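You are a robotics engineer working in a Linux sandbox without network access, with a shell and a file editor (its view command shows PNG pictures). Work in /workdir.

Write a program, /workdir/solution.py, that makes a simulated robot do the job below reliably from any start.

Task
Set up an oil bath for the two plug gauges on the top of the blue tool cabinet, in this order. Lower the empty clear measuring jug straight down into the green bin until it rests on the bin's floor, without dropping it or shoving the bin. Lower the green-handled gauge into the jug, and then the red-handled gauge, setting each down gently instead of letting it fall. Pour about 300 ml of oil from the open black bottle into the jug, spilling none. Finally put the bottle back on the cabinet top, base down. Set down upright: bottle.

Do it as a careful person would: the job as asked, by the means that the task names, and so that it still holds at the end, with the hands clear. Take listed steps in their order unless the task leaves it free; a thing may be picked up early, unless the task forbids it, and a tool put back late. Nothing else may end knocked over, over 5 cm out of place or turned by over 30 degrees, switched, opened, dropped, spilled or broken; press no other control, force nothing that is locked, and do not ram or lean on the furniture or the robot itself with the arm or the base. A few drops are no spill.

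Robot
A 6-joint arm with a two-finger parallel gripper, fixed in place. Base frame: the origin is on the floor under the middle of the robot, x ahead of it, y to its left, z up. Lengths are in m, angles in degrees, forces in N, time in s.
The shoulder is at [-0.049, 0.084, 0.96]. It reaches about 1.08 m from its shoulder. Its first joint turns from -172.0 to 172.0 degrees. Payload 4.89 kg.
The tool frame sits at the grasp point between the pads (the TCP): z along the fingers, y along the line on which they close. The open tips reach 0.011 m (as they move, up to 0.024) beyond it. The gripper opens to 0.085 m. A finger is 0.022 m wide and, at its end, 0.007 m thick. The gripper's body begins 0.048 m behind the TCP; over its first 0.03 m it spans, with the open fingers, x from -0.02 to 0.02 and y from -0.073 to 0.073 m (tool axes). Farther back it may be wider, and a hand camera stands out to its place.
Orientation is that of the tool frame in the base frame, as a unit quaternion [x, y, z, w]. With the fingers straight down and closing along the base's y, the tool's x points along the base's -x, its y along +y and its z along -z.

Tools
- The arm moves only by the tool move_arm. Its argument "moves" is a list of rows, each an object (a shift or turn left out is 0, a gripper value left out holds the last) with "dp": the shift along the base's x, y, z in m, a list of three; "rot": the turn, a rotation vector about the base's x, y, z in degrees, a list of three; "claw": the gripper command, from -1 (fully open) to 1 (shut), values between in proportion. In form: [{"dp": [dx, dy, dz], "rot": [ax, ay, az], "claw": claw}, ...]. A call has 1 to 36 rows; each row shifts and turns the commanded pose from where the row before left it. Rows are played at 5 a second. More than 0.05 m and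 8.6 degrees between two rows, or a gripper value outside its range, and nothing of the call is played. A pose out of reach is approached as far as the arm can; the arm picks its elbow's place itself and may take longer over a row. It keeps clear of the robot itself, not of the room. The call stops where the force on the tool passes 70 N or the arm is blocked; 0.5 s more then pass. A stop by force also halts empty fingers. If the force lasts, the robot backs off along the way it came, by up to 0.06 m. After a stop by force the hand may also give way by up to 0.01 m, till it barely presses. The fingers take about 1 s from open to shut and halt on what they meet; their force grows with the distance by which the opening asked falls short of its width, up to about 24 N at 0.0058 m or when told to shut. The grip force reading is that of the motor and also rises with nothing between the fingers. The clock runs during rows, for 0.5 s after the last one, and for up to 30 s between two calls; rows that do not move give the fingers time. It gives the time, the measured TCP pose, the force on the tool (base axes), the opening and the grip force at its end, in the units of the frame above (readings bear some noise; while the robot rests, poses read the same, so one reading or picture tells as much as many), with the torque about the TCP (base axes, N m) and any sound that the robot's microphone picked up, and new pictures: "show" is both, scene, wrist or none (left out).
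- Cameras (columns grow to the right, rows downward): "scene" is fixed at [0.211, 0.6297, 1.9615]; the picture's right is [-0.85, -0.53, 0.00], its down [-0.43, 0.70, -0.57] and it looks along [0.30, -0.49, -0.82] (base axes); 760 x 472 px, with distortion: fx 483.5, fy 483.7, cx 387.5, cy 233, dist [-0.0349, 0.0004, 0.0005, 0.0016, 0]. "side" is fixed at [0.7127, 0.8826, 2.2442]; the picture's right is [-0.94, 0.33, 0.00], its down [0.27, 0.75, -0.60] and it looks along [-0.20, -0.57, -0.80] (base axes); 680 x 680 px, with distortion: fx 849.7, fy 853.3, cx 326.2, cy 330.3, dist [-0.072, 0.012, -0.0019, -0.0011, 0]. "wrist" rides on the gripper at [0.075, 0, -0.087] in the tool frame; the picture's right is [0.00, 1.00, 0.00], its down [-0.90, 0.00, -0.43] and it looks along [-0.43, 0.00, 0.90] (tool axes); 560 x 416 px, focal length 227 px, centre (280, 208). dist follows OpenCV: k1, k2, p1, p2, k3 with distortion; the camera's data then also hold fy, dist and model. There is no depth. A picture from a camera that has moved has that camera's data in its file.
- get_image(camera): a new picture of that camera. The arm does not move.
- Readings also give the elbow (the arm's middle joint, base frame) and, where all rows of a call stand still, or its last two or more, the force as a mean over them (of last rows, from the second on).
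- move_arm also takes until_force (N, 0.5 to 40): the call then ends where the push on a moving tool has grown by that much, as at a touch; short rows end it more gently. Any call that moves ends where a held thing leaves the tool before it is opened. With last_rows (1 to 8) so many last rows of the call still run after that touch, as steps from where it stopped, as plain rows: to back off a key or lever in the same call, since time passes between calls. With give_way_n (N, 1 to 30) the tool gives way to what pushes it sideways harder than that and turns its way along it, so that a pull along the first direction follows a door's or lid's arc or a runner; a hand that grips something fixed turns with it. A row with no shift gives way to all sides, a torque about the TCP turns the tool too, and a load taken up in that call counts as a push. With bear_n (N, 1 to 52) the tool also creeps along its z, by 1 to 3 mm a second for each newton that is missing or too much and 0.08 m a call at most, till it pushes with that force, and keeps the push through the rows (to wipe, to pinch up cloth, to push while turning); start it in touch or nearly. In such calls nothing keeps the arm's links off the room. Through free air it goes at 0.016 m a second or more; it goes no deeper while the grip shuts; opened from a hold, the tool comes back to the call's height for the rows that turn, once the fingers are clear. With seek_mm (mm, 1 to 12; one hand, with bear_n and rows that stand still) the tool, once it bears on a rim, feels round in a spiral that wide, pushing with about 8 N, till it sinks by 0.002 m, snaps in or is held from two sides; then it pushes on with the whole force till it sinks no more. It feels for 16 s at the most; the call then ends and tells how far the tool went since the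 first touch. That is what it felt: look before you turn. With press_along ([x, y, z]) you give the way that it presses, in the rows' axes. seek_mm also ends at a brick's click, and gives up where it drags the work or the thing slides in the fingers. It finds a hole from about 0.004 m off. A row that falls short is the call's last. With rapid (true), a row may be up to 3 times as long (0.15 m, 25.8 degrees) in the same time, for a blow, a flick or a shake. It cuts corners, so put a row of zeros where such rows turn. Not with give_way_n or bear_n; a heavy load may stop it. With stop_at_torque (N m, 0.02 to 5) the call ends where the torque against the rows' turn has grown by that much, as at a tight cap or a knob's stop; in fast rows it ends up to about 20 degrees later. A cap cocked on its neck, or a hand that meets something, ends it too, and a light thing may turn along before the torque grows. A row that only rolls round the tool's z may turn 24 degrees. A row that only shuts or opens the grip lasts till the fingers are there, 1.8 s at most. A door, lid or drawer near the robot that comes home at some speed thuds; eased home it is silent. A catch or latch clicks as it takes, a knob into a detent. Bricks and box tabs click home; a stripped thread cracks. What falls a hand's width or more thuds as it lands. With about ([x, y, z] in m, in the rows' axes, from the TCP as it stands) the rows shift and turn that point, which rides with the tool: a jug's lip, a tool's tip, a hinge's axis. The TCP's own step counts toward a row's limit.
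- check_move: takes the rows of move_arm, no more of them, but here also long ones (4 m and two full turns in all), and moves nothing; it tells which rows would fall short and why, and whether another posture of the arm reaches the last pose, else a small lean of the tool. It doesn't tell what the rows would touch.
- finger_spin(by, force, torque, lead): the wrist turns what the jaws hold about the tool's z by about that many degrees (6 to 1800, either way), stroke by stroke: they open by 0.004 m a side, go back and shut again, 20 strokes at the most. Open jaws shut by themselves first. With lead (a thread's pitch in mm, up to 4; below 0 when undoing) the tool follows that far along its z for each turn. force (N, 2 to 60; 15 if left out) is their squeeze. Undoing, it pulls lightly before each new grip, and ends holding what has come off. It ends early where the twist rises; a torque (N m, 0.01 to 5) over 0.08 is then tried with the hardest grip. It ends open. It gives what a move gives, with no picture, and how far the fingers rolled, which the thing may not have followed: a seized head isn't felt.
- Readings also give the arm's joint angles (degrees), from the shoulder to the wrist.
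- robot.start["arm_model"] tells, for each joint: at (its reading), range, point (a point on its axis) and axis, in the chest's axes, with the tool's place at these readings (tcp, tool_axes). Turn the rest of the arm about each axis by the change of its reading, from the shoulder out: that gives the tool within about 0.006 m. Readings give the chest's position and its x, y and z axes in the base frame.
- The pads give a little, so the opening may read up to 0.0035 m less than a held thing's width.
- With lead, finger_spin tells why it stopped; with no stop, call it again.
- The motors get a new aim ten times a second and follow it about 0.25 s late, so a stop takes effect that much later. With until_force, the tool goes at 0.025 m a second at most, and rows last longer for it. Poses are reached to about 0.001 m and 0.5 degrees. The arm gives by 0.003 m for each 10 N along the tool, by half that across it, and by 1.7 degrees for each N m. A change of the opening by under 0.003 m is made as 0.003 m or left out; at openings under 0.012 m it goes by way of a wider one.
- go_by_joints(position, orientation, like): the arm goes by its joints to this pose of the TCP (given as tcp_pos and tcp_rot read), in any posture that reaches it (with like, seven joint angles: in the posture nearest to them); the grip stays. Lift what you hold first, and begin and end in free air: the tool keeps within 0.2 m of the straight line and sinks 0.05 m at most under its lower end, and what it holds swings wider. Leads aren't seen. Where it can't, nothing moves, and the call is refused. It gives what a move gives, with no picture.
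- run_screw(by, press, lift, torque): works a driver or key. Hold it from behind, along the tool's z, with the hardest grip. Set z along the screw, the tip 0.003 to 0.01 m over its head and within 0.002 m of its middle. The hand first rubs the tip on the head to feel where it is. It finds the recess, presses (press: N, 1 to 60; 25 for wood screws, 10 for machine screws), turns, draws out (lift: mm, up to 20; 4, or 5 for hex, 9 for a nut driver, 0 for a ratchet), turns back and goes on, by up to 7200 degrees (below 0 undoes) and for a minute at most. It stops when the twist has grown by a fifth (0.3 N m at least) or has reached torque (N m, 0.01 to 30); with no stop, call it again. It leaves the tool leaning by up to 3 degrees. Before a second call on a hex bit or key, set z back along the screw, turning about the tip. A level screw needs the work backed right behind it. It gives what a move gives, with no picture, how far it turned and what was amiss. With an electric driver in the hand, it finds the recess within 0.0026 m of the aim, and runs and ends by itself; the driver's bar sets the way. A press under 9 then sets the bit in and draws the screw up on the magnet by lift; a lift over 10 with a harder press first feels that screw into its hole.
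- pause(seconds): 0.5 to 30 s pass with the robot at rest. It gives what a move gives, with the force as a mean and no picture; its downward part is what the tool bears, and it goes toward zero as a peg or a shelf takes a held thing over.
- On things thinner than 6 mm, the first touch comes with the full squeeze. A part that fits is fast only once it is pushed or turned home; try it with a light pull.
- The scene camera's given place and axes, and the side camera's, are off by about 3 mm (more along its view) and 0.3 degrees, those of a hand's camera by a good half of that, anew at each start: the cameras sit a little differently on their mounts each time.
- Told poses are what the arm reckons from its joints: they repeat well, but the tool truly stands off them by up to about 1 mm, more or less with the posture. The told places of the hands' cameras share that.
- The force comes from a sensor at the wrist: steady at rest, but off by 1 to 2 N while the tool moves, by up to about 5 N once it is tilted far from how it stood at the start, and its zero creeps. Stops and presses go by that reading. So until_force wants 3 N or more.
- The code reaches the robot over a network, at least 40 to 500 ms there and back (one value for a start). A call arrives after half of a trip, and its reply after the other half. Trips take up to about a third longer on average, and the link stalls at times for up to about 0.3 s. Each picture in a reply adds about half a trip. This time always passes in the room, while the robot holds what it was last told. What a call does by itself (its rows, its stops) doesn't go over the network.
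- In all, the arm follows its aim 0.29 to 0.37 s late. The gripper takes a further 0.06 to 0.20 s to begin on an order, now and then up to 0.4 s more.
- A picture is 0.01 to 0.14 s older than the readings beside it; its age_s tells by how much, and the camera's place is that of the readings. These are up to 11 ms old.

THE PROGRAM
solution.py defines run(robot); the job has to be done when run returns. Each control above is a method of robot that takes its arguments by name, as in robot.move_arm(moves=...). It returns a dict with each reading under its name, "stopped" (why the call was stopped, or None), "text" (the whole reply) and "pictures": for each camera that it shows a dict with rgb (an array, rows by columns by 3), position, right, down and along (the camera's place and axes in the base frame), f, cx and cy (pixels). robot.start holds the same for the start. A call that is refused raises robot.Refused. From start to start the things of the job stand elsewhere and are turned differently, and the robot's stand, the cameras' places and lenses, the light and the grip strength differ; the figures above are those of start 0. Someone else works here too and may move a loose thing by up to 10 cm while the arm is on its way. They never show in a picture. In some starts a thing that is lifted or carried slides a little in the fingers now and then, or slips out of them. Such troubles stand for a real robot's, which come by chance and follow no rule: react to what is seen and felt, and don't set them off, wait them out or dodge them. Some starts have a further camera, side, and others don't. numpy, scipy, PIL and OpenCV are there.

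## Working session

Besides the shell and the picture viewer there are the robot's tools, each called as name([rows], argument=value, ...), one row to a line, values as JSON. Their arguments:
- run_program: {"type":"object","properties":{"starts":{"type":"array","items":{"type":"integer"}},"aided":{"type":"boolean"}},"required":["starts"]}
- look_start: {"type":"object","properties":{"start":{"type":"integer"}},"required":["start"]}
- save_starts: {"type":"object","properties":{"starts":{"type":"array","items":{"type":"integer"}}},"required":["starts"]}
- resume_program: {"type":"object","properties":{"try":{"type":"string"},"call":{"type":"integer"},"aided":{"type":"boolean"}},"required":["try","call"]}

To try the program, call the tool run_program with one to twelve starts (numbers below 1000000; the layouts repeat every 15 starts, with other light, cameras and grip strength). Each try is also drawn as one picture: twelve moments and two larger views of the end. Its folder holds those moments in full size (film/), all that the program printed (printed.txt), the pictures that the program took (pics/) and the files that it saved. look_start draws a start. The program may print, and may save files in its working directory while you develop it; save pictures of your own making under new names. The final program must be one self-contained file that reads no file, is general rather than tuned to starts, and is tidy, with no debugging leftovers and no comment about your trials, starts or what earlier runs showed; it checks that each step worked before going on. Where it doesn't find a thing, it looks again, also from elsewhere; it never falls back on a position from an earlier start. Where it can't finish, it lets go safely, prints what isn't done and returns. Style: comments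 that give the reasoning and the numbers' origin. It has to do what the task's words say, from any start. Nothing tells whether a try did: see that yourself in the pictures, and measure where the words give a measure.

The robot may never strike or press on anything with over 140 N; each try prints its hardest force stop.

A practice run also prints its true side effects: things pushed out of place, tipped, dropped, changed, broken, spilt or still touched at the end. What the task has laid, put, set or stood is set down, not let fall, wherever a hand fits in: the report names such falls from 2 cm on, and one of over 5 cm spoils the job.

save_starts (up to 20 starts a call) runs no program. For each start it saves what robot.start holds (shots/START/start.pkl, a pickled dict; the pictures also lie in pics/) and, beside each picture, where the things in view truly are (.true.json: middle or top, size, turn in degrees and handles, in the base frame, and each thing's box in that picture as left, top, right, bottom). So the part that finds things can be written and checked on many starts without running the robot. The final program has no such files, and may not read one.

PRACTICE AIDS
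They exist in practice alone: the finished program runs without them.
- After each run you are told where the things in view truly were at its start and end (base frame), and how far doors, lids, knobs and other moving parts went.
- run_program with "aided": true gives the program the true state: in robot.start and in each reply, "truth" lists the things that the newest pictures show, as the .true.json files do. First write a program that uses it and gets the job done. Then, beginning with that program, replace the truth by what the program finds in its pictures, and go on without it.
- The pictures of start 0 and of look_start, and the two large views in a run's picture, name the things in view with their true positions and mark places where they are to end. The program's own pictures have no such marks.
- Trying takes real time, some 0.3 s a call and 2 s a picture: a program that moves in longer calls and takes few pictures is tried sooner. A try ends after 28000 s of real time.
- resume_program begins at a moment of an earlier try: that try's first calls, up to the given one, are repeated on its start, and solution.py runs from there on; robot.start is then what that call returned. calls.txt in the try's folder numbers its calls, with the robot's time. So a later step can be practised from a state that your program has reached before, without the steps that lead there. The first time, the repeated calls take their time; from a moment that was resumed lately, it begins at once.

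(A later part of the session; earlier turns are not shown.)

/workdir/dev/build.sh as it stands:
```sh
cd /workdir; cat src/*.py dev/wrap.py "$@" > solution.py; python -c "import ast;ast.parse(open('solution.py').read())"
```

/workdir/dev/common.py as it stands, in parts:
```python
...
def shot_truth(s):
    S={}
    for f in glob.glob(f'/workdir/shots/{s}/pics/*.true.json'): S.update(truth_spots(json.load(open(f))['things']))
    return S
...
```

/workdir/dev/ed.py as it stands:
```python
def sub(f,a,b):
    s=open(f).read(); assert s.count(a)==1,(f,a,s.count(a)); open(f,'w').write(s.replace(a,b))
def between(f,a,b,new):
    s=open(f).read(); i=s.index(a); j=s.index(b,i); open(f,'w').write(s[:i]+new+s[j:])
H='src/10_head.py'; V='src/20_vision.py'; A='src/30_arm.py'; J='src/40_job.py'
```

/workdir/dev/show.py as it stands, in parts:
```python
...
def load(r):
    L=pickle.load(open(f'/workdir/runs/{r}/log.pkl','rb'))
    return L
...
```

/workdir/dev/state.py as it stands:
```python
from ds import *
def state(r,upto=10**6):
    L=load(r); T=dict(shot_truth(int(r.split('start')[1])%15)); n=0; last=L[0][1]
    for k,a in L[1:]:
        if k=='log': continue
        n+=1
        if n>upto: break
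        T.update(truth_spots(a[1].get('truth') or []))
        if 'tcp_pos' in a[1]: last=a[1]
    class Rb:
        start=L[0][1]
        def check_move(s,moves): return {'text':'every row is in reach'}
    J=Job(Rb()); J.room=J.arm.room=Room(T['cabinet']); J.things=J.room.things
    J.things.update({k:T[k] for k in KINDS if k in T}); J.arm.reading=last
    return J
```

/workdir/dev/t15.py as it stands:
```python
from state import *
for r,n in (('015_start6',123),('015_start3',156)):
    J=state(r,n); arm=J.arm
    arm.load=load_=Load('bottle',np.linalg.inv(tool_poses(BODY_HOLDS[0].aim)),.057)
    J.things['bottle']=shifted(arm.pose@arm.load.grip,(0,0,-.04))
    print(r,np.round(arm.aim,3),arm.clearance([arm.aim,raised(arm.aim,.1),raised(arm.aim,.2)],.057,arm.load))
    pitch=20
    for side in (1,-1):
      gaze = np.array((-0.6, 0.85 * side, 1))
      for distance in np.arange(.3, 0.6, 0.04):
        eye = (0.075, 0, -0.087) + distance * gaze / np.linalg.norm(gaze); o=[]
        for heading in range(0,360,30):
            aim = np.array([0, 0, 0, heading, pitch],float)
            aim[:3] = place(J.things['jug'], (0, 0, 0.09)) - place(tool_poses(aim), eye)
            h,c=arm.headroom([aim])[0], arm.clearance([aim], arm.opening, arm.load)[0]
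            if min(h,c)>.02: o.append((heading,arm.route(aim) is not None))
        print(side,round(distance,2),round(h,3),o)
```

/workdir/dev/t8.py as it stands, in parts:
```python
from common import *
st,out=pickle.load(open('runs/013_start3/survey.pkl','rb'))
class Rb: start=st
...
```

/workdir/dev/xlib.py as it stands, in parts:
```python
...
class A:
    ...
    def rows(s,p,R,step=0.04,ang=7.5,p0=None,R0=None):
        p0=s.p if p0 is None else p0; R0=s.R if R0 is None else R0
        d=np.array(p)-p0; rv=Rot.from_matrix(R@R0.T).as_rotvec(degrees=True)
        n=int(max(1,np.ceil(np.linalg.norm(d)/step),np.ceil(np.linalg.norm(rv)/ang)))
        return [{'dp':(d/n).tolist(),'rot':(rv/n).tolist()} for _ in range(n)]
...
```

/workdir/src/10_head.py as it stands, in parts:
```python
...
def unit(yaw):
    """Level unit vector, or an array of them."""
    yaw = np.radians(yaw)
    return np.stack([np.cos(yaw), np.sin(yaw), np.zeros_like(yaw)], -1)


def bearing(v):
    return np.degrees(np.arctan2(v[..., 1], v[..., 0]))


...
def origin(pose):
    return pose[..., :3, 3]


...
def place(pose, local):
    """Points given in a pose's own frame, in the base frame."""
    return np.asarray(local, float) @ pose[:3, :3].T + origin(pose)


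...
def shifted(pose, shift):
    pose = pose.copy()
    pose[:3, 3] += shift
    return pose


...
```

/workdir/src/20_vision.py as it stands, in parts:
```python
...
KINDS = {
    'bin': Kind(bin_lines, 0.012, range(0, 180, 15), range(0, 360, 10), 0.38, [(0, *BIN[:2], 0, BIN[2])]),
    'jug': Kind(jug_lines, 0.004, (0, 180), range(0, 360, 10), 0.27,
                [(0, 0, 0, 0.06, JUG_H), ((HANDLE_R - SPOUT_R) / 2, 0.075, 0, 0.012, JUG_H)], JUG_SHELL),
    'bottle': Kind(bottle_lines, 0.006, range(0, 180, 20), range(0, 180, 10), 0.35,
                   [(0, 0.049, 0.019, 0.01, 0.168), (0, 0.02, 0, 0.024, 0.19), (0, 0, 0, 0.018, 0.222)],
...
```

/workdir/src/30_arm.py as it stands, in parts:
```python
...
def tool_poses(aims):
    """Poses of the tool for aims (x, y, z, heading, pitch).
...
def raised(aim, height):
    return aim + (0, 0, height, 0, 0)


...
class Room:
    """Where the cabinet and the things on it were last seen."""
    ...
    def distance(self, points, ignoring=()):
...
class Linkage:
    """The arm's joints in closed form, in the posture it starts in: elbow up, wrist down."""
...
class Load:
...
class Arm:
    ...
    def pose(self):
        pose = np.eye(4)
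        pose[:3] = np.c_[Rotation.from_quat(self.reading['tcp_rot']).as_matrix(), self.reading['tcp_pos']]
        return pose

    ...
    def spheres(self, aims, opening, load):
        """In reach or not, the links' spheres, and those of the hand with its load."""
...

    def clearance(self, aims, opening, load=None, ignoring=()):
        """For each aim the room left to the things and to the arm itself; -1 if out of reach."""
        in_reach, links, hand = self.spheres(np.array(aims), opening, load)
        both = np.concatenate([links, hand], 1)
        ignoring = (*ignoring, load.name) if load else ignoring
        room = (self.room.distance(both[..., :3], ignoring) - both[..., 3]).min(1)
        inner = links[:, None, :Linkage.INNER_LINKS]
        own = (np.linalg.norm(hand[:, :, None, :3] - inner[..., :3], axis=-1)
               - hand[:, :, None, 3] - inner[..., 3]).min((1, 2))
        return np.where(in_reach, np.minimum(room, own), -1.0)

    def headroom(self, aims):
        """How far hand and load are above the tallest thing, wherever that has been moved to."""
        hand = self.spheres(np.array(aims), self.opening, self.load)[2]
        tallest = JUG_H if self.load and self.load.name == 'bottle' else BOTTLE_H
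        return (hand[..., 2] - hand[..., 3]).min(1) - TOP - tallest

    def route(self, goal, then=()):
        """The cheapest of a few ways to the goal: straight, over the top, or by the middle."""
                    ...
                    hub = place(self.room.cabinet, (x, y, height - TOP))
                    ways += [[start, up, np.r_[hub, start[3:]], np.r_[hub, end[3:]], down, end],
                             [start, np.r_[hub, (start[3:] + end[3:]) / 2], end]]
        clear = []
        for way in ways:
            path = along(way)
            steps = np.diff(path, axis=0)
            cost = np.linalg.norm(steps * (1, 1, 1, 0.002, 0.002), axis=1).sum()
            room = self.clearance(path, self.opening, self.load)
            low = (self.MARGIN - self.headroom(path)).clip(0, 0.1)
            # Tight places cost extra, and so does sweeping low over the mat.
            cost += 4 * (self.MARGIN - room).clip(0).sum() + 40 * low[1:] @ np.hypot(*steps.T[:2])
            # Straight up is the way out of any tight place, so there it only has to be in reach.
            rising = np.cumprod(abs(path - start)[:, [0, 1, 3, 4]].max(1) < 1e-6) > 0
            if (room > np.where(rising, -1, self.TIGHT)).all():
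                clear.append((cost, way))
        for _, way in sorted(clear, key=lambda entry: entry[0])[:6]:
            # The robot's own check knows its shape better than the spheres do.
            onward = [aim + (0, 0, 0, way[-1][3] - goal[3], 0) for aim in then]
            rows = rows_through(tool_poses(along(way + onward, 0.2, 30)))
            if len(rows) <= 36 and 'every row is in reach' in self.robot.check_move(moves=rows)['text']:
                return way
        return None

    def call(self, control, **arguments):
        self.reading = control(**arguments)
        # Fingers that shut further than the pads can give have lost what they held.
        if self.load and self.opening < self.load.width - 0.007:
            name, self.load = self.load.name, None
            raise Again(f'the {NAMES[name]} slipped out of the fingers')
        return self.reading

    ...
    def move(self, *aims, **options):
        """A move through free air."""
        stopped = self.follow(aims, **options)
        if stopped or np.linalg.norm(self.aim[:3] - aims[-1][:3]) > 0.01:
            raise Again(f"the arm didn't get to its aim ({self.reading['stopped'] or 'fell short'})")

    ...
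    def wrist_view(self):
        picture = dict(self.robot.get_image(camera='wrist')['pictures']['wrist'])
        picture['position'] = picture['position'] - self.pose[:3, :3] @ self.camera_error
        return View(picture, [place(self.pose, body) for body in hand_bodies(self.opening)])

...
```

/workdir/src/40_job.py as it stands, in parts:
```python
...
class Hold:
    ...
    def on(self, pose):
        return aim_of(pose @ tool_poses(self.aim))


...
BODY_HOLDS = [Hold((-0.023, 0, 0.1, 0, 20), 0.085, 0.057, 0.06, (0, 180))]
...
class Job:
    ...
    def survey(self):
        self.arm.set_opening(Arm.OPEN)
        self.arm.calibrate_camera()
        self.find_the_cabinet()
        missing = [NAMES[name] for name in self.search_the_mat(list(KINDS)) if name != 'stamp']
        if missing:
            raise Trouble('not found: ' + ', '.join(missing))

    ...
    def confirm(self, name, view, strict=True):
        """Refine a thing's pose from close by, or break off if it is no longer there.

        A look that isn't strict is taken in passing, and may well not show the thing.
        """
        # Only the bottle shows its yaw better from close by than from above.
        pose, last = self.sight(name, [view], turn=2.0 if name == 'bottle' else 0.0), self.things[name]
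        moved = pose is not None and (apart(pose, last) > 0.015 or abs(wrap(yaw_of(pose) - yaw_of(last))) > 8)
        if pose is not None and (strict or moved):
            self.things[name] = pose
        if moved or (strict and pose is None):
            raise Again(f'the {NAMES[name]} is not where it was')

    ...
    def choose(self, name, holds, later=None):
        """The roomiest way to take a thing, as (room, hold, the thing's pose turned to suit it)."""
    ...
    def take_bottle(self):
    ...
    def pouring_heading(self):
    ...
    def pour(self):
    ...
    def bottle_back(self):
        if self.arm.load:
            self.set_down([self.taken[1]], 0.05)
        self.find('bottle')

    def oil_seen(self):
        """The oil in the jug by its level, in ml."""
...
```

```bash
cd /workdir; cat > dev/t16.py <<'E'
from common import *
import collections,re
st,out=pickle.load(open('runs/013_start3/survey.pkl','rb'))
L=Linkage(st); rows=[]
print(collections.Counter(re.sub(r'[-\d.]+','#',t)[:150] for *_,t in out).most_common(8))
for op,aim,way,t in out:
    P=tool_poses(aim[None]); z=P[0,:3,2]
    centre=origin(P)[0]-L.hand*z-L.shoulder
    q1=bearing(centre)-np.degrees(np.arcsin(L.aside/np.hypot(*centre[:2])))
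    zl,za=z@unit(q1+90),z@unit(q1)
    if zl<-.8: rows.append((round(zl,2),round(za,2),round(z[2],2),round(np.hypot(*centre[:2]),2),round(centre[2],2),'OK' if 'every row' in t else re.sub(r'\s+',' ',t)[:110]))
for r in sorted(rows): print(*r)
E
python dev/t16.py | cut -c1-700
```

```text
[('every row is in reach', 498), ("would fall short: row # (row #: the arm would meet the robot's body; short by # m and # degrees; no clear posture reaches the last pose from here; it ", 120), ("would fall short: row # (row #: the arm would meet the robot's body; short by # m and # degrees; another posture of the arm reaches the last pose)", 70), ('would fall short: row #, #, #, # (row #: joint # at its end (# is at the shoulder); short by # m and # degrees; no clear posture reaches the last pose', 67), ('would fall short: row # (row #: joint # at its end (# is at the shoulder); short by # m and # degrees; another posture of the arm reaches the last pos', 61), ('would fall short: row #, #, 
-1.0 -0.07 0.04 0.59 0.21 would fall short: row 4 (row 4: the arm would meet the robot's body; short by 0.0 m and 24.0 degrees; no clear
-1.0 0.03 0.04 0.42 0.22 would fall short: row 4 (row 4: the arm would meet the robot's body; short by 0.0 m and 31.0 degrees; no clear
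-1.0 0.09 -0.01 0.49 0.16 would fall short: row 4 (row 4: the arm would meet the robot's body; short by 0.0 m and 29.0 degrees; no clear
-0.99 -0.12 0.02 0.87 0.17 would fall short: row 1, 2, 3, 4 (row 1: joint 3 at its end (1 is at the shoulder); short by 0.04 m and 0.0 de
-0.97 -0.21 0.15 0.86 0.09 would fall short: row 4 (row 4: joint 3 at its end (1 is at the shoulder); short by 0.001 m and 20.0 degrees; 
-0.97 -0.2 -0.17 0.88 0.34 would fall short: row 1, 2, 3, 4 (row 1: joint 3 at its end (1 is at the shoulder); short by 0.17 m and 0.0 de
-0.97 -0.18 -0.15 0.75 0.31 OK
-0.97 0.13 0.2 0.66 0.12 would fall short: row 4 (row 4: the arm would meet the robot's body; short by 0.0 m and 41.0 degrees; no clear
-0.96 -0.23 0.17 0.46 0.37 would fall short: row 4 (row 4: the arm would meet the robot's body; short by 0.0 m and 8.0 degrees; no clear 
-0.96 0.19 -0.19 0.32 0.31 would fall short: row 4 (row 4: the arm would meet the robot's body; short by 0.0 m and 19.0 degrees; no clear
-0.95 -0.29 0.11 0.59 0.33 would fall short: row 4 (row 4: the arm would meet the robot's body; short by 0.0 m and 4.0 degrees; no clear 
-0.95 -0.25 -0.16 0.68 0.34 OK
-0.95 -0.17 0.26 0.8 0.05 would fall short: row 4 (row 4: joint 3, 5 at its end (1 is at the shoulder); short by 0.001 m and 14.0 degree
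-0.95 -0.09 -0.29 0.43 0.24 would fall short: row 4 (row 4: the arm would meet the robot's body; short by 0.0 m and 6.0 degrees; no clear 
-0.95 -0.03 -0.32 0.37 0.3 would fall short: row 4 (row 4: the arm would meet the robot's body; short by 0.0 m and 6.0 degrees; no clear 
-0.95 0.08 -0.31 0.48 0.36 would fall short: row 4 (row 4: the arm would meet the robot's body; short by 0.0 m and 14.0 degrees; no clear
-0.95 0.24 -0.2 0.41 0.46 would fall short: row 4 (row 4: the arm would meet the robot's body; short by 0.0 m and 18.0 degrees; no clear
-0.95 0.24 -0.2 0.63 0.36 would fall short: row 4 (row 4: the arm would meet the robot's body; short by 0.0 m and 14.0 degrees; no clear
-0.95 0.25 -0.16 0.53 0.27 would fall short: row 4 (row 4: the arm would meet the robot's body; short by 0.0 m and 16.0 degrees; another 
-0.94 -0.11 -0.33 0.78 0.41 would fall short: row 1, 2, 3, 4 (row 1: joint 3 at its end (1 is at the shoulder); short by 0.076 m and 0.0 d
-0.94 -0.09 -0.34 0.41 0.2 OK
-0.94 -0.09 -0.34 0.45 0.19 OK
-0.94 -0.09 -0.34 0.5 0.24 OK
-0.94 -0.08 -0.34 0.52 0.34 OK
-0.94 -0.08 -0.34 0.54 0.4 OK
-0.94 -0.08 -0.34 0.55 0.41 OK
-0.94 -0.08 -0.34 0.58 0.23 OK
-0.94 -0.07 -0.34 0.67 0.43 OK
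-0.94 -0.06 -0.34 0.44 0.33 OK
-0.94 -0.06 -0.34 0.82 0.31 would fall short: row 1, 2, 3 (row 1: joint 3 at its end (1 is at the shoulder); short by 0.03 m and 0.0 degre
-0.94 -0.05 -0.34 0.63 0.36 would fall short: row 4 (row 4: the arm would meet the robot's body; short by 0.0 m and 5.0 degrees; no clear 
-0.94 -0.05 -0.34 0.69 0.34 OK
-0.94 -0.05 -0.34 0.72 0.47 would fall short: row 1, 2, 3, 4 (row 1: joint 3 at its end (1 is at the shoulder); short by 0.1 m and 0.0 deg
-0.94 -0.05 -0.34 0.72 0.48 would fall short: row 1, 2, 3, 4 (row 1: joint 3 at its end (1 is at the shoulder); short by 0.107 m and 0.0 d
-0.94 -0.04 -0.34 0.53 0.33 OK
-0.94 -0.04 -0.34 0.55 0.27 would fall short: row 4 (row 4: the arm would meet the robot's body; short by 0.0 m and 7.0 degrees; no clear 
-0.94 -0.04 -0.34 0.7 0.23 would fall short: row 4 (row 4: the arm would meet the robot's body; short by 0.0 m and 7.0 degrees; no clear 
-0.94 -0.03 -0.34 0.5 0.44 would fall short: row 4 (row 4: the arm would meet the robot's body; short by 0.0 m and 6.0 degrees; no clear 
-0.94 -0.03 -0.34 0.6 0.32 would fall short: row 4 (row 4: the arm would meet the robot's body; short by 0.0 m and 7.0 degrees; no clear 
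-0.94 -0.03 -0.34 0.7 0.24 would fall short: row 4 (row 4: the arm would meet the robot's body; short by 0.0 m and 4.0 degrees; no clear 
-0.94 -0.03 -0.34 0.7 0.24 would fall short: row 4 (row 4: the arm would meet the robot's body; short by 0.0 m and 8.0 degrees; no clear 
-0.94 -0.02 -0.34 0.52 0.19 would fall short: row 4 (row 4: the arm would meet the robot's body; short by 0.0 m and 10.0 degrees; no clear
-0.94 -0.02 -0.34 0.54 0.26 would fall short: row 4 (row 4: the arm would meet the robot's body; short by 0.0 m and 9.0 degrees; no clear 
-0.94 -0.02 -0.34 0.79 0.42 would fall short: row 1, 2, 3, 4 (row 1: joint 3 at its end (1 is at the shoulder); short by 0.14 m and 0.0 de
-0.94 -0.01 -0.34 0.43 0.34 would fall short: row 4 (row 4: the arm would meet the robot's body; short by 0.0 m and 9.0 degrees; no clear 
-0.94 0.0 -0.34 0.46 0.37 would fall short: row 4 (row 4: the arm would meet the robot's body; short by 0.0 m and 9.0 degrees; no clear 
-0.94 0.0 -0.34 0.54 0.41 would fall short: row 4 (row 4: the arm would meet the robot's body; short by 0.0 m and 5.0 degrees; no clear 
-0.94 0.0 -0.34 0.56 0.4 would fall short: row 4 (row 4: the arm would meet the robot's body; short by 0.0 m and 8.0 degrees; no clear 
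-0.94 -0.0 -0.34 0.85 0.51 would fall short: row 1, 2, 3, 4 (row 1: joint 3 at its end (1 is at the shoulder); short by 0.294 m and 0.0 d
-0.94 0.01 -0.34 0.44 0.33 would fall short: row 4 (row 4: the arm would meet the robot's body; short by 0.0 m and 10.0 degrees; no clear
-0.94 0.01 -0.34 0.44 0.39 would fall short: row 4 (row 4: the arm would meet the robot's body; short by 0.0 m and 10.0 degrees; no clear
-0.94 0.02 -0.34 0.42 0.48 would fall short: row 4 (row 4: the arm would meet the robot's body; short by 0.0 m and 5.0 degrees; no clear 
-0.94 0.02 -0.34 0.5 0.43 would fall short: row 4 (row 4: the arm would meet the robot's body; short by 0.0 m and 6.0 degrees; no clear 
-0.94 0.04 -0.34 0.39 0.38 would fall short: row 4 (row 4: the arm would meet the robot's body; short by 0.0 m and 7.0 degrees; no clear 
-0.94 0.04 -0.34 0.6 0.37 would fall short: row 4 (row 4: the arm would meet the robot's body; short by 0.0 m and 7.0 degrees; no clear 
-0.94 0.04 -0.34 0.79 0.3 would fall short: row 4 (row 4: the arm would meet the robot's body; short by 0.0 m and 7.0 degrees; no clear 
-0.94 0.05 -0.34 0.54 0.38 would fall short: row 4 (row 4: the arm would meet the robot's body; short by 0.0 m and 11.0 degrees; no clear
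-0.94 0.06 -0.34 0.47 0.26 would fall short: row 4 (row 4: the arm would meet the robot's body; short by 0.0 m and 9.0 degrees; no clear 
-0.94 0.06 -0.34 0.54 0.29 would fall short: row 4 (row 4: the arm would meet the robot's body; short by 0.0 m and 12.0 degrees; no clear
-0.94 0.06 -0.34 0.56 0.51 would fall short: row 4 (row 4: the arm would meet the robot's body; short by 0.0 m and 10.0 degrees; no clear
-0.94 0.06 -0.34 0.68 0.23 would fall short: row 4 (row 4: the arm would meet the robot's body; short by 0.0 m and 8.0 degrees; no clear 
-0.94 0.06 -0.34 0.71 0.39 would fall short: row 4 (row 4: the arm would meet the robot's body; short by 0.0 m and 10.0 degrees; no clear
-0.94 0.07 -0.34 0.35 0.31 would fall short: row 4 (row 4: the arm would meet the robot's body; short by 0.0 m and 12.0 degrees; no clear
-0.94 0.07 -0.34 0.57 0.32 would fall short: row 4 (row 4: the arm would meet the robot's body; short by 0.0 m and 8.0 degrees; no clear 
-0.94 0.07 -0.34 0.57 0.44 would fall short: row 4 (row 4: the arm would meet the robot's body; short by 0.0 m and 11.0 degrees; no clear
-0.94 0.07 -0.34 0.63 0.48 would fall short: row 1, 2, 4 (row 1: joint 3 at its end (1 is at the shoulder); short by 0.021 m and 0.0 degr
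-0.94 0.07 -0.34 0.66 0.46 would fall short: row 1, 2, 4 (row 1: joint 3 at its end (1 is at the shoulder); short by 0.026 m and 0.0 degr
-0.94 0.08 -0.34 0.41 0.46 would fall short: row 4 (row 4: the arm would meet the robot's body; short by 0.0 m and 11.0 degrees; no clear
-0.94 0.09 -0.34 0.45 0.49 would fall short: row 4 (row 4: the arm would meet the robot's body; short by 0.0 m and 7.0 degrees; no clear 
-0.94 0.09 -0.34 0.76 0.47 would fall short: row 1, 2, 3, 4 (row 1: joint 3 at its end (1 is at the shoulder); short by 0.179 m and 0.0 d
-0.94 0.09 -0.34 0.82 0.28 would fall short: row 1, 2, 3, 4 (row 1: joint 3 at its end (1 is at the shoulder); short by 0.08 m and 0.0 de
-0.94 0.2 -0.28 0.48 0.22 would fall short: row 4 (row 4: the arm would meet the robot's body; short by 0.0 m and 10.0 degrees; no clear
-0.93 -0.35 -0.1 0.62 0.12 OK
-0.93 -0.35 0.09 0.81 0.32 would fall short: row 1, 2, 3, 4 (row 1: joint 3 at its end (1 is at the shoulder); short by 0.061 m and 0.0 d
-0.93 -0.29 0.21 0.59 0.08 OK
-0.93 -0.21 0.29 0.51 0.24 would fall short: row 4 (row 4: the arm would meet the robot's body; short by 0.0 m and 12.0 degrees; no clear
-0.93 -0.17 -0.34 0.52 0.24 OK
-0.93 -0.16 -0.34 0.41 0.4 OK
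-0.93 -0.16 -0.34 0.42 0.38 OK
-0.93 -0.16 -0.34 0.44 0.45 OK
-0.93 -0.16 -0.34 0.61 0.33 OK
-0.93 -0.16 -0.34 0.66 0.21 OK
-0.93 -0.15 -0.34 0.74 0.41 would fall short: row 1, 2 (row 1: joint 3 at its end (1 is at the shoulder); short by 0.01 m and 0.0 degrees;
-0.93 -0.14 -0.34 0.65 0.19 OK
-0.93 -0.14 -0.34 0.71 0.46 would fall short: row 1, 2, 3 (row 1: joint 3 at its end (1 is at the shoulder); short by 0.023 m and 0.0 degr
-0.93 -0.13 -0.34 0.45 0.26 OK
-0.93 -0.13 -0.34 0.54 0.47 OK
-0.93 -0.12 -0.34 0.67 0.33 OK
-0.93 -0.12 -0.34 0.72 0.39 OK
-0.93 -0.12 -0.34 0.82 0.19 OK
-0.93 -0.11 -0.34 0.61 0.23 OK
-0.93 -0.1 -0.34 0.55 0.51 OK
-0.93 -0.1 0.34 0.82 0.31 would fall short: row 1, 2, 3, 4 (row 1: joint 3 at its end (1 is at the shoulder); short by 0.205 m and 0.0 d
-0.93 0.1 -0.34 0.45 0.26 would fall short: row 4 (row 4: the arm would meet the robot's body; short by 0.0 m and 13.0 degrees; no clear
-0.93 0.1 -0.34 0.59 0.24 would fall short: row 4 (row 4: the arm would meet the robot's body; short by 0.0 m and 9.0 degrees; no clear 
-0.93 0.1 -0.34 0.7 0.39 would fall short: row 4 (row 4: the arm would meet the robot's body; short by 0.0 m and 11.0 degrees; no clear
-0.93 0.11 -0.34 0.73 0.24 would fall short: row 4 (row 4: the arm would meet the robot's body; short by 0.0 m and 9.0 degrees; no clear 
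-0.93 0.11 -0.34 0.79 0.32 would fall short: row 1, 2, 3, 4 (row 1: joint 3 at its end (1 is at the shoulder); short by 0.071 m and 0.0 d
-0.93 0.12 -0.34 0.57 0.42 would fall short: row 4 (row 4: the arm would meet the robot's body; short by 0.0 m and 8.0 degrees; no clear 
-0.93 0.12 -0.34 0.58 0.49 would fall short: row 4 (row 4: the arm would meet the robot's body; short by 0.0 m and 7.0 degrees; no clear 
-0.93 0.12 -0.34 0.64 0.52 would fall short: row 1, 2, 3, 4 (row 1: joint 3 at its end (1 is at the shoulder); short by 0.131 m and 0.0 d
-0.93 0.12 -0.34 0.7 0.25 would fall short: row 4 (row 4: the arm would meet the robot's body; short by 0.0 m and 13.0 degrees; no clear
-0.93 0.13 -0.34 0.38 0.32 would fall short: row 4 (row 4: the arm would meet the robot's body; short by 0.0 m and 12.0 degrees; no clear
-0.93 0.14 -0.34 0.46 0.48 would fall short: row 4 (row 4: the arm would meet the robot's body; short by 0.0 m and 7.0 degrees; no clear 
-0.93 0.14 -0.34 0.53 0.3 would fall short: row 4 (row 4: the arm would meet the robot's body; short by 0.0 m and 13.0 degrees; no clear
-0.93 0.14 -0.34 0.62 0.2 would fall short: row 4 (row 4: the arm would meet the robot's body; short by 0.0 m and 13.0 degrees; no clear
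-0.93 0.14 -0.34 0.73 0.33 would fall short: row 4 (row 4: the arm would meet the robot's body; short by 0.0 m and 12.0 degrees; no clear
-0.93 0.15 -0.34 0.38 0.39 would fall short: row 4 (row 4: the arm would meet the robot's body; short by 0.0 m and 8.0 degrees; no clear 
-0.93 0.15 -0.34 0.7 0.21 would fall short: row 4 (row 4: the arm would meet the robot's body; short by 0.0 m and 13.0 degrees; no clear
-0.93 0.16 -0.34 0.42 0.44 would fall short: row 4 (row 4: the arm would meet the robot's body; short by 0.0 m and 11.0 degrees; no clear
-0.93 0.16 -0.34 0.53 0.43 would fall short: row 4 (row 4: the arm would meet the robot's body; short by 0.0 m and 12.0 degrees; no clear
-0.93 0.16 -0.34 0.55 0.49 would fall short: row 4 (row 4: the arm would meet the robot's body; short by 0.0 m and 11.0 degrees; no clear
-0.93 0.16 -0.34 0.57 0.34 would fall short: row 4 (row 4: the arm would meet the robot's body; short by 0.0 m and 8.0 degrees; no clear 
-0.93 0.16 -0.34 0.77 0.4 would fall short: row 1, 2, 3, 4 (row 1: joint 3 at its end (1 is at the shoulder); short by 0.157 m and 0.0 d
-0.93 0.26 -0.24 0.63 0.23 would fall short: row 4 (row 4: the arm would meet the robot's body; short by 0.0 m and 12.0 degrees; no clear
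-0.92 -0.4 0.03 0.55 0.38 OK
-0.92 -0.21 -0.34 0.48 0.35 OK
-0.92 -0.21 -0.34 0.63 0.38 OK
-0.92 -0.21 -0.34 0.78 0.26 OK
-0.92 -0.2 -0.34 0.45 0.22 OK
-0.92 -0.2 -0.34 0.5 0.18 OK
-0.92 -0.2 -0.34 0.66 0.49 OK
-0.92 -0.2 -0.34 0.74 0.41 OK
-0.92 -0.19 -0.34 0.65 0.4 OK
-0.92 -0.18 -0.34 0.41 0.18 OK
-0.92 -0.18 -0.34 0.43 0.28 OK
-0.92 -0.18 -0.34 0.52 0.37 OK
-0.92 -0.18 -0.34 0.66 0.23 OK
-0.92 -0.18 -0.34 0.86 0.18 OK
-0.92 -0.17 -0.34 0.71 0.34 OK
-0.92 -0.17 -0.34 0.75 0.18 OK
-0.92 0.13 0.36 0.46 0.19 would fall short: row 4 (row 4: the arm would meet the robot's body; short by 0.0 m and 54.0 degrees; no clear
-0.92 0.18 -0.35 0.57 0.19 would fall short: row 4 (row 4: the arm would meet the robot's body; short by 0.0 m and 12.0 degrees; no clear
-0.92 0.18 -0.34 0.36 0.33 would fall short: row 4 (row 4: the arm would meet the robot's body; short by 0.0 m and 7.0 degrees; no clear 
-0.92 0.18 -0.34 0.67 0.34 would fall short: row 4 (row 4: the arm would meet the robot's body; short by 0.0 m and 8.0 degrees; no clear 
-0.92 0.19 -0.34 0.33 0.32 would fall short: row 4 (row 4: the arm would meet the robot's body; short by 0.0 m and 7.0 degrees; no clear 
-0.92 0.2 -0.34 0.52 0.17 would fall short: row 4 (row 4: the arm would meet the robot's body; short by 0.0 m and 7.0 degrees; no clear 
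-0.92 0.2 -0.34 0.68 0.4 would fall short: row 1, 2, 4 (row 1: joint 3 at its end (1 is at the shoulder); short by 0.022 m and 0.0 degr
-0.92 0.21 -0.34 0.35 0.43 would fall short: row 4 (row 4: the arm would meet the robot's body; short by 0.0 m and 6.0 degrees; no clear 
-0.92 0.21 -0.34 0.41 0.2 would fall short: row 4 (row 4: the arm would meet the robot's body; short by 0.0 m and 6.0 degrees; no clear 
-0.91 -0.41 -0.01 0.61 0.31 OK
-0.91 -0.25 -0.34 0.64 0.25 OK
-0.91 -0.24 -0.34 0.6 0.32 OK
-0.91 -0.23 -0.34 0.45 0.5 OK
-0.91 -0.23 -0.34 0.5 0.45 OK
-0.91 -0.23 -0.34 0.64 0.21 OK
-0.91 -0.23 -0.34 0.69 0.28 OK
-0.91 -0.22 -0.34 0.6 0.49 OK
-0.91 -0.22 -0.34 0.61 0.35 OK
-0.91 -0.22 -0.34 0.67 0.22 OK
-0.91 -0.22 -0.34 0.75 0.18 OK
-0.91 -0.22 -0.34 0.85 0.37 would fall short: row 1, 2, 3, 4 (row 1: joint 3 at its end (1 is at the shoulder); short by 0.104 m and 0.0 d
-0.91 0.01 0.41 0.42 0.17 would fall short: row 4 (row 4: the arm would meet the robot's body; short by 0.0 m and 53.0 degrees; no clear
-0.91 0.22 -0.34 0.32 0.22 would fall short: row 4 (row 4: the arm would meet the robot's body; short by 0.0 m and 10.0 degrees; no clear
-0.91 0.22 -0.34 0.57 0.44 would fall short: row 4 (row 4: the arm would meet the robot's body; short by 0.0 m and 11.0 degrees; no clear
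-0.91 0.22 -0.34 0.6 0.41 would fall short: row 4 (row 4: the arm would meet the robot's body; short by 0.0 m and 11.0 degrees; no clear
-0.91 0.22 -0.34 0.74 0.27 would fall short: row 4 (row 4: the arm would meet the robot's body; short by 0.0 m and 11.0 degrees; no clear
-0.91 0.23 -0.34 0.56 0.4 would fall short: row 4 (row 4: the arm would meet the robot's body; short by 0.0 m and 11.0 degrees; no clear
-0.91 0.23 -0.34 0.69 0.42 would fall short: row 1, 2, 3, 4 (row 1: joint 3 at its end (1 is at the shoulder); short by 0.087 m and 0.0 d
-0.91 0.23 -0.34 0.79 0.22 would fall short: row 4 (row 4: the arm would meet the robot's body; short by 0.0 m and 6.0 degrees; no clear 
-0.91 0.24 -0.34 0.43 0.42 would fall short: row 4 (row 4: the arm would meet the robot's body; short by 0.0 m and 10.0 degrees; no clear
-0.91 0.24 -0.34 0.53 0.34 would fall short: row 4 (row 4: the arm would meet the robot's body; short by 0.0 m and 10.0 degrees; no clear
-0.91 0.24 -0.34 0.68 0.36 would fall short: row 4 (row 4: the arm would meet the robot's body; short by 0.0 m and 6.0 degrees; no clear 
-0.91 0.24 -0.34 0.77 0.21 would fall short: row 4 (row 4: the arm would meet the robot's body; short by 0.0 m and 6.0 degrees; no clear 
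-0.91 0.25 -0.34 0.66 0.51 would fall short: row 1, 2, 3, 4 (row 1: joint 3 at its end (1 is at the shoulder); short by 0.147 m and 0.0 d
-0.91 0.25 -0.34 0.78 0.24 would fall short: row 1, 2, 4 (row 1: joint 3 at its end (1 is at the shoulder); short by 0.018 m and 0.0 degr
-0.91 0.25 0.34 0.75 0.03 would fall short: row 4 (row 4: the arm would meet the robot's body; short by 0.0 m and 45.0 degrees; no clear
-0.91 0.3 0.27 0.6 0.08 would fall short: row 4 (row 4: the arm would meet the robot's body; short by 0.0 m and 39.0 degrees; another 
-0.91 0.32 -0.26 0.74 0.3 would fall short: row 1, 2, 3, 4 (row 1: joint 3 at its end (1 is at the shoulder); short by 0.063 m and 0.0 d
-0.91 0.33 0.25 0.69 0.22 would fall short: row 1, 2, 4 (row 1: joint 3 at its end (1 is at the shoulder); short by 0.035 m and 0.0 degr
-0.9 -0.29 -0.34 0.5 0.36 OK
-0.9 -0.27 -0.34 0.49 0.37 OK
-0.9 -0.27 -0.34 0.68 0.19 OK
-0.9 -0.27 -0.34 0.74 0.37 OK
-0.9 -0.26 -0.34 0.51 0.22 OK
-0.9 -0.26 -0.34 0.54 0.31 OK
-0.9 -0.26 -0.34 0.63 0.31 OK
-0.9 -0.26 -0.34 0.82 0.25 OK
-0.9 0.26 -0.34 0.39 0.43 would fall short: row 4 (row 4: the arm would meet the robot's body; short by 0.0 m and 9.0 degrees; no clear 
-0.9 0.26 -0.34 0.44 0.34 would fall short: row 4 (row 4: the arm would meet the robot's body; short by 0.0 m and 5.0 degrees; no clear 
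-0.9 0.26 -0.34 0.59 0.24 would fall short: row 4 (row 4: the arm would meet the robot's body; short by 0.0 m and 10.0 degrees; no clear
-0.9 0.27 -0.34 0.51 0.29 would fall short: row 4 (row 4: the arm would meet the robot's body; short by 0.0 m and 5.0 degrees; no clear 
-0.9 0.28 -0.34 0.35 0.5 would fall short: row 4 (row 4: the arm would meet the robot's body; short by 0.0 m and 4.0 degrees; no clear 
-0.9 0.28 -0.34 0.37 0.51 would fall short: row 4 (row 4: the arm would meet the robot's body; short by 0.0 m and 4.0 degrees; no clear 
-0.9 0.28 -0.34 0.43 0.41 would fall short: row 4 (row 4: the arm would meet the robot's body; short by 0.0 m and 9.0 degrees; no clear 
-0.9 0.28 -0.34 0.57 0.39 would fall short: row 4 (row 4: the arm would meet the robot's body; short by 0.0 m and 9.0 degrees; no clear 
-0.9 0.28 -0.34 0.62 0.31 would fall short: row 4 (row 4: the arm would meet the robot's body; short by 0.0 m and 5.0 degrees; no clear 
-0.9 0.28 -0.34 0.75 0.22 would fall short: row 4 (row 4: the arm would meet the robot's body; short by 0.0 m and 5.0 degrees; no clear 
-0.9 0.41 0.18 0.62 0.17 would fall short: row 4 (row 4: joint 6 at its end (1 is at the shoulder); short by 0.0 m and 12.0 degrees; an
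-0.9 0.42 -0.14 0.28 0.22 OK
-0.89 -0.31 -0.34 0.6 0.23 OK
-0.89 -0.31 -0.34 0.74 0.23 OK
-0.89 -0.3 -0.34 0.66 0.36 OK
-0.89 -0.3 -0.34 0.68 0.36 OK
-0.89 -0.3 -0.34 0.75 0.37 OK
-0.89 -0.29 -0.34 0.51 0.46 OK
-0.89 -0.29 -0.34 0.57 0.39 OK
-0.89 -0.29 -0.34 0.61 0.31 OK
-0.89 -0.29 -0.34 0.64 0.26 OK
-0.89 0.25 0.39 0.43 0.24 would fall short: row 4 (row 4: the arm would meet the robot's body; short by 0.0 m and 54.0 degrees; no clear
-0.89 0.31 -0.34 0.57 0.27 OK
-0.89 0.36 0.28 0.45 0.17 would fall short: row 4 (row 4: joint 6 at its end (1 is at the shoulder); short by 0.0 m and 18.0 degrees; an
-0.88 -0.34 -0.34 0.45 0.22 OK
-0.88 -0.34 -0.34 0.49 0.29 OK
-0.88 -0.34 -0.34 0.57 0.25 OK
-0.88 -0.34 -0.34 0.62 0.39 OK
-0.88 -0.33 -0.34 0.64 0.32 OK
-0.88 -0.33 -0.34 0.75 0.28 OK
-0.88 -0.33 -0.34 0.79 0.21 OK
-0.88 -0.32 -0.34 0.54 0.24 OK
-0.88 -0.32 -0.34 0.79 0.18 OK
-0.88 -0.32 -0.34 0.81 0.26 OK
-0.88 0.21 0.43 0.47 0.33 would fall short: row 4 (row 4: the arm would meet the robot's body; short by 0.0 m and 56.0 degrees; another 
-0.88 0.32 -0.34 0.35 0.42 OK
-0.88 0.32 -0.34 0.4 0.28 OK
-0.88 0.32 -0.34 0.71 0.52 would fall short: row 1, 2, 3, 4 (row 1: joint 3 at its end (1 is at the shoulder); short by 0.222 m and 0.0 d
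-0.88 0.32 -0.34 0.73 0.35 would fall short: row 1, 2, 3, 4 (row 1: joint 3 at its end (1 is at the shoulder); short by 0.082 m and 0.0 d
-0.88 0.32 -0.34 0.74 0.34 would fall short: row 1, 2, 3, 4 (row 1: joint 3 at its end (1 is at the shoulder); short by 0.09 m and 0.0 de
-0.88 0.33 -0.34 0.35 0.22 OK
-0.88 0.4 0.25 0.7 0.2 would fall short: row 1, 2, 3, 4 (row 1: joint 3 at its end (1 is at the shoulder); short by 0.057 m and 0.0 d
-0.87 -0.38 0.33 0.52 0.12 would fall short: row 4 (row 4: the arm would meet the robot's body; short by 0.0 m and 7.0 degrees; no clear 
-0.87 -0.36 -0.34 0.59 0.33 OK
-0.87 -0.36 -0.34 0.64 0.33 OK
-0.87 -0.35 -0.34 0.63 0.38 OK
-0.87 -0.35 -0.34 0.66 0.34 OK
-0.87 -0.35 -0.34 0.7 0.43 OK
-0.87 -0.35 -0.34 0.74 0.49 would fall short: row 1, 2, 3, 4 (row 1: joint 3 at its end (1 is at the shoulder); short by 0.053 m and 0.0 d
-0.87 -0.35 -0.34 0.8 0.21 OK
-0.87 -0.34 -0.34 0.64 0.48 OK
-0.87 -0.34 -0.34 0.76 0.24 OK
-0.87 -0.34 -0.34 0.78 0.5 would fall short: row 1, 2, 3, 4 (row 1: joint 3 at its end (1 is at the shoulder); short by 0.109 m and 0.0 d
-0.87 0.17 0.47 0.79 0.01 would fall short: row 4 (row 4: the arm would meet the robot's body; short by 0.0 m and 61.0 degrees; no clear
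-0.87 0.19 -0.46 0.63 0.23 OK
-0.87 0.34 -0.34 0.52 0.32 OK
-0.87 0.36 -0.34 0.7 0.44 would fall short: row 1, 2, 3, 4 (row 1: joint 3 at its end (1 is at the shoulder); short by 0.16 m and 0.0 de
-0.87 0.42 0.25 0.69 0.25 would fall short: row 1, 2, 3, 4 (row 1: joint 3 at its end (1 is at the shoulder); short by 0.115 m and 0.0 d
-0.87 0.44 -0.22 0.72 0.42 would fall short: row 1, 2, 3, 4 (row 1: joint 3 at its end (1 is at the shoulder); short by 0.229 m and 0.0 d
-0.86 -0.5 0.09 0.91 0.1 would fall short: row 3, 4 (row 3: joint 3 at its end (1 is at the shoulder); short by 0.002 m and 16.0 degree
-0.86 -0.39 -0.34 0.47 0.18 OK
-0.86 -0.38 -0.34 0.47 0.31 OK
-0.86 -0.38 -0.34 0.52 0.28 OK
-0.86 -0.38 -0.34 0.61 0.21 OK
-0.86 -0.37 -0.34 0.52 0.43 OK
-0.86 -0.37 -0.34 0.81 0.5 would fall short: row 1, 2, 3, 4 (row 1: joint 3 at its end (1 is at the shoulder); short by 0.129 m and 0.0 d
-0.86 -0.37 -0.34 0.87 0.35 would fall short: row 1, 2, 3, 4 (row 1: joint 3 at its end (1 is at the shoulder); short by 0.046 m and 0.0 d
-0.86 -0.34 0.39 0.69 0.33 would fall short: row 1, 2, 3, 4 (row 1: joint 3 at its end (1 is at the shoulder); short by 0.007 m and 0.0 d
-0.86 -0.21 -0.47 0.64 0.47 OK
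-0.86 0.21 -0.47 0.72 0.22 would fall short: row 4 (row 4: the arm would meet the robot's body; short by 0.0 m and 4.0 degrees; no clear 
-0.86 0.26 0.44 0.64 0.08 would fall short: row 4 (row 4: the arm would meet the robot's body; short by 0.0 m and 56.0 degrees; another 
-0.86 0.37 -0.34 0.66 0.48 would fall short: row 1, 2, 3, 4 (row 1: joint 3 at its end (1 is at the shoulder); short by 0.155 m and 0.0 d
-0.86 0.38 -0.34 0.34 0.27 OK
-0.86 0.38 -0.34 0.63 0.5 would fall short: row 1, 2, 3, 4 (row 1: joint 3 at its end (1 is at the shoulder); short by 0.129 m and 0.0 d
-0.86 0.38 -0.34 0.64 0.46 would fall short: row 1, 2, 3 (row 1: joint 3 at its end (1 is at the shoulder); short by 0.114 m and 0.0 degr
-0.86 0.38 -0.34 0.74 0.32 would fall short: row 1, 2, 3, 4 (row 1: joint 3 at its end (1 is at the shoulder); short by 0.097 m and 0.0 d
-0.86 0.4 0.32 0.53 0.26 would fall short: row 4 (row 4: the arm would meet the robot's body; short by 0.0 m and 43.0 degrees; another 
-0.85 -0.52 -0.04 0.64 0.38 OK
-0.85 -0.46 0.24 0.6 0.09 OK
-0.85 -0.41 -0.34 0.48 0.33 OK
-0.85 -0.41 -0.34 0.48 0.48 OK
-0.85 -0.41 -0.34 0.63 0.21 OK
-0.85 -0.41 -0.34 0.81 0.31 would fall short: row 4 (row 4: joint 3 at its end (1 is at the shoulder); short by 0.002 m and 7.0 degrees; n
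-0.85 -0.4 -0.34 0.48 0.48 OK
-0.85 -0.4 -0.34 0.51 0.47 OK
-0.85 -0.4 -0.34 0.54 0.18 OK
-0.85 -0.4 -0.34 0.71 0.18 OK
-0.85 -0.4 -0.34 0.94 0.36 would fall short: row 1, 2, 3, 4 (row 1: joint 3 at its end (1 is at the shoulder); short by 0.152 m and 0.0 d
-0.85 0.29 0.43 0.44 0.05 would fall short: row 4 (row 4: the arm would meet the robot's body; short by 0.0 m and 49.0 degrees; another 
-0.85 0.39 -0.34 0.62 0.43 would fall short: row 1, 2, 3, 4 (row 1: joint 3 at its end (1 is at the shoulder); short by 0.047 m and 0.0 d
-0.85 0.39 -0.34 0.75 0.5 would fall short: row 1, 2, 3, 4 (row 1: joint 3 at its end (1 is at the shoulder); short by 0.328 m and 0.0 d
-0.85 0.4 -0.34 0.38 0.49 OK
-0.84 -0.5 -0.21 0.55 0.21 OK
-0.84 -0.43 -0.34 0.93 0.35 would fall short: row 1, 2, 3, 4 (row 1: joint 3 at its end (1 is at the shoulder); short by 0.126 m and 0.0 d
-0.84 -0.42 -0.34 0.59 0.33 OK
-0.84 -0.42 -0.34 0.6 0.37 OK
-0.84 -0.42 -0.34 0.68 0.3 OK
-0.84 -0.42 -0.34 0.7 0.32 OK
-0.84 0.04 0.55 0.41 0.01 would fall short: row 4 (row 4: the arm would meet the robot's body; short by 0.0 m and 64.0 degrees; no clear
-0.84 0.3 -0.46 0.42 0.39 OK
-0.84 0.43 -0.34 0.42 0.49 OK
-0.84 0.43 -0.34 0.68 0.36 would fall short: row 1, 2, 3 (row 1: joint 3 at its end (1 is at the shoulder); short by 0.064 m and 0.0 degr
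-0.84 0.53 -0.15 0.42 0.3 OK
-0.83 -0.56 -0.05 0.99 0.16 would fall short: row 1, 2, 3, 4 (row 1: joint 3 at its end (1 is at the shoulder); short by 0.031 m and 0.0 d
-0.83 -0.45 -0.34 0.5 0.44 OK
-0.83 -0.45 -0.34 0.66 0.22 OK
-0.83 -0.45 -0.34 0.79 0.22 OK
-0.83 -0.44 -0.34 0.56 0.39 OK
-0.83 0.0 0.56 0.59 0.14 would fall short: row 4 (row 4: the arm would meet the robot's body; short by 0.0 m and 59.0 degrees; another 
-0.83 0.01 -0.55 0.71 0.27 OK
-0.83 0.43 -0.34 0.29 0.33 would fall short: row 4 (row 4: the arm would meet the robot's body; short by 0.0 m and 24.0 degrees; no clear
-0.83 0.44 -0.34 0.42 0.51 OK
-0.83 0.44 -0.34 0.71 0.22 OK
-0.83 0.45 -0.34 0.37 0.43 OK
-0.82 -0.57 -0.07 0.74 0.25 OK
-0.82 -0.55 0.13 0.5 0.09 OK
-0.82 -0.47 -0.34 0.52 0.18 OK
-0.82 -0.47 -0.34 0.78 0.25 OK
-0.82 -0.46 -0.34 0.55 0.23 OK
-0.82 -0.46 -0.34 0.57 0.42 OK
-0.82 -0.46 -0.34 0.6 0.49 OK
-0.82 -0.46 -0.34 0.93 0.52 would fall short: row 1, 2, 3, 4 (row 1: joint 3 at its end (1 is at the shoulder); short by 0.271 m and 0.0 d
-0.82 -0.45 -0.34 0.68 0.2 OK
-0.82 -0.45 -0.34 0.77 0.4 would fall short: row 4 (row 4: joint 3 at its end (1 is at the shoulder); short by 0.001 m and 32.0 degrees; 
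-0.82 -0.45 -0.34 0.77 0.51 would fall short: row 1, 2, 3, 4 (row 1: joint 3 at its end (1 is at the shoulder); short by 0.097 m and 0.0 d
-0.82 -0.04 0.58 0.41 0.16 would fall short: row 4 (row 4: joint 5 at its end (1 is at the shoulder); short by 0.002 m and 39.0 degrees; 
-0.82 0.4 -0.4 0.49 0.23 OK
-0.82 0.45 -0.34 0.44 0.28 OK
-0.82 0.45 -0.34 0.64 0.36 OK
-0.82 0.46 -0.34 0.6 0.33 OK
-0.82 0.46 -0.34 0.63 0.41 would fall short: row 1, 2 (row 1: joint 3 at its end (1 is at the shoulder); short by 0.037 m and 0.0 degrees
-0.82 0.46 -0.34 0.73 0.43 would fall short: row 1, 2, 3, 4 (row 1: joint 3 at its end (1 is at the shoulder); short by 0.242 m and 0.0 d
-0.82 0.47 -0.34 0.46 0.48 OK
-0.82 0.47 -0.34 0.47 0.29 OK
-0.81 -0.58 0.14 0.99 0.11 would fall short: row 1, 2, 3, 4 (row 1: joint 3 at its end (1 is at the shoulder); short by 0.025 m and 0.0 d
-0.81 -0.47 -0.34 0.77 0.41 would fall short: row 3, 4 (row 3: joint 3 at its end (1 is at the shoulder); short by 0.001 m and 6.0 degrees
-0.81 -0.36 -0.47 0.65 0.27 OK
-0.81 0.2 -0.55 0.43 0.44 OK
-0.81 0.47 -0.34 0.44 0.21 OK
-0.81 0.47 -0.34 0.55 0.42 OK
-0.81 0.48 -0.34 0.28 0.37 OK
-0.8 -0.59 -0.02 0.68 0.17 OK
-0.8 -0.49 -0.34 0.76 0.3 OK
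-0.8 -0.49 -0.34 0.88 0.42 would fall short: row 1, 2, 3, 4 (row 1: joint 3 at its end (1 is at the shoulder); short by 0.119 m and 0.0 d
-0.8 -0.49 -0.34 0.89 0.49 would fall short: row 1, 2, 3, 4 (row 1: joint 3 at its end (1 is at the shoulder); short by 0.18 m and 0.0 de
```

```bash
cd /workdir; python - <<'E'
import sys; sys.path.insert(0,'dev')
from ed import *
between(A,"    def clearance(self","    def headroom",'''    def reach_and_room(self, aims, opening, load=None, ignoring=()):
        """For each aim: is it well within reach, and the room left to things and the arm itself."""
        in_reach, links, hand = self.spheres(np.array(aims), opening, load)
        both = np.concatenate([links, hand], 1)
        ignoring = (*ignoring, load.name) if load else ignoring
        room = (self.room.distance(both[..., :3], ignoring) - both[..., 3]).min(1)
        inner = links[:, None, :Linkage.INNER_LINKS]
        own = (np.linalg.norm(hand[:, :, None, :3] - inner[..., :3], axis=-1)
               - hand[:, :, None, 3] - inner[..., 3]).min((1, 2))
        return in_reach, np.minimum(room, own)

    def clearance(self, *pose_and_load):
        """As above in one figure for each aim: its room, or -1 if it isn't well within reach."""
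        return np.where(*self.reach_and_room(*pose_and_load), -1.0)

''')
sub(A,"            room = self.clearance(path, self.opening, self.load)\n","            in_reach, room = self.reach_and_room(path, self.opening, self.load)\n")
between(A,"            # Tight places cost extra","        for _, way in sorted(clear","""            # Tight places cost extra, as do the edge of reach and sweeping low over the mat.
            cost += 4 * (self.MARGIN - room).clip(0).sum() + 0.5 * (~in_reach).sum()
            cost += 40 * low[1:] @ np.hypot(*steps.T[:2])
            # Straight up is the way out of any tight place.
            rising = np.cumprod(abs(path - start)[:, [0, 1, 3, 4]].max(1) < 1e-6) > 0
            if (rising | (room > self.TIGHT)).all():
                clear.append((cost, way))
""")
sub(J,"""        if pose is not None and (strict or moved):
            self.things[name] = pose
""","""        if moved:
            self.things[name] = pose
        elif strict and pose is not None:
            # Seen end-on, the bottle's distance is up to 8 mm out: the look from above counts too.
            self.things[name] = shifted(pose, (origin(last) - origin(pose)) / 2 * (name == 'bottle'))
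""")
E
python dev/t15.py | grep -c True
cat > dev/x9.py <<'E'

def _run(robot):
    job = Job(robot); arm = job.arm
    job.survey()
    def weigh(tag):
        for k in range(4):
            arm.move(raised(arm.aim, 0.004 * (-1) ** k))
            r = arm.call(robot.pause, seconds=0.5)
            T = arm.pose[:3, :3].T
            print(tag, np.round(r['mean force'], 2), round((T @ r['torque'])[1] + .142 * (T @ r['ft_force'])[0], 4), np.round(arm.aim[4], 1))
    job.take_bottle(); weigh('before')
    job.pour(); weigh('after')
    job.bottle_back(); arm.move(raised(arm.aim, 0.004)); job.oil_seen()
    jug = job.things['jug']; n = 0
    for heading in range(-90, 150, 15):
        for pitch in (-5,):
            aim = np.array([0, 0, 0, heading, pitch], float)
            aim[:3] = place(jug, (0, 0, 0.07)) - place(tool_poses(aim), np.array((0.075, 0, -0.087)) + 0.24 * np.array((-0.2, 0, 1)))
            aim[2] += 0.03
            if arm.clearance([aim], arm.opening)[0] > 0.015:
                way = arm.route(aim)
                if way:
                    arm.move(*way); arm.wrist_view(); n += 1; print('side', heading)
    print(job.meter.poured)
E
bash dev/build.sh dev/x9.py
```

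```text
14
```

run_program(starts=[0], aided=true)

```text
start 0: the program ran to its end; ended at 41 s after 24 calls; force stops 0; side effects: none; picture: runs/016_start0/film.png
truly, at the start (base frame, m): measuring jug middle [0.484, 0.28, 1.032], turned -90.0 degrees; parts bin middle [0.555, -0.091, 1.022], turned -178.0 degrees; green plug gauge middle [0.681, 0.345, 1.008], turned 97.0 degrees; red plug gauge middle [0.767, 0.294, 1.008], turned 8.0 degrees; motor oil bottle middle [0.498, 0.104, 1.071], turned 157.0 degrees; tool cabinet top top [0.618, 0.12, 0.96], turned -90.0 degrees
truly, at the end (base frame, m): measuring jug middle [0.484, 0.28, 1.032], turned -90.0 degrees; parts bin middle [0.555, -0.091, 1.022], turned -178.0 degrees; green plug gauge middle [0.681, 0.345, 1.008], turned 97.0 degrees; red plug gauge middle [0.767, 0.294, 1.008], turned 8.0 degrees; motor oil bottle middle [0.498, 0.104, 1.071], turned 157.0 degrees; tool cabinet top top [0.618, 0.12, 0.96], turned -90.0 degrees; box of panel pins middle [0.462, -0.441, 1.398], turned -85.0 degrees
truly, parts that move: top tool cabinet drawer slides from 0 (shut) to 375 (open) mm: 0 at the start, 0 to 0 on the way, 0 at the end
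Traceback (most recent call last):
  File "solution.py", line 1374, in run
    try: _run(_Proxy(robot))
         ~~~~^^^^^^^^^^^^^^^
  File "solution.py", line 1389, in _run
    job.take_bottle(); weigh('before')
    ~~~~~~~~~~~~~~~^^
  File "solution.py", line 1250, in take_bottle
    self.spot = self.make_room_for_bottle()
                ~~~~~~~~~~~~~~~~~~~~~~~~~^^
  File "solution.py", line 1244, in make_room_for_bottle
    raise Again('there is no free place for the bottle')
<run_path>.Again: there is no free place for the bottle
```

```bash
cd /workdir; cat > dev/t17.py <<'E'
from common import *
def at(J,d,aim,op):
    P=tool_poses(aim); J.arm.reading=dict(d,opening=op,tcp_pos=origin(P),tcp_rot=Rotation.from_matrix(P[:3,:3]).as_quat())
for s in range(15):
    d=pickle.load(open(f'shots/{s}/start.pkl','rb')); T=shot_truth(s)
    class Rb:
        start=d
        def check_move(s,moves): return {'text':'every row is in reach'}
    J=Job(Rb()); J.room=J.arm.room=Room(T['cabinet']); J.things=J.room.things
    J.things.update({k:T[k] for k in KINDS if k in T})
    r,h,p=J.choose('bottle',BODY_HOLDS)
    if r>.01:
        J.arm.load=Load('bottle',np.linalg.inv(tool_poses(BODY_HOLDS[0].aim)),.057); at(J,d,raised(h.on(p),.04),.057)
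        try: print(s,round(r,3),J.pouring_heading())
        except Again: pass
E
python dev/t17.py
```

```text
4 0.025 150
7 0.051 300
11 0.019 135
```

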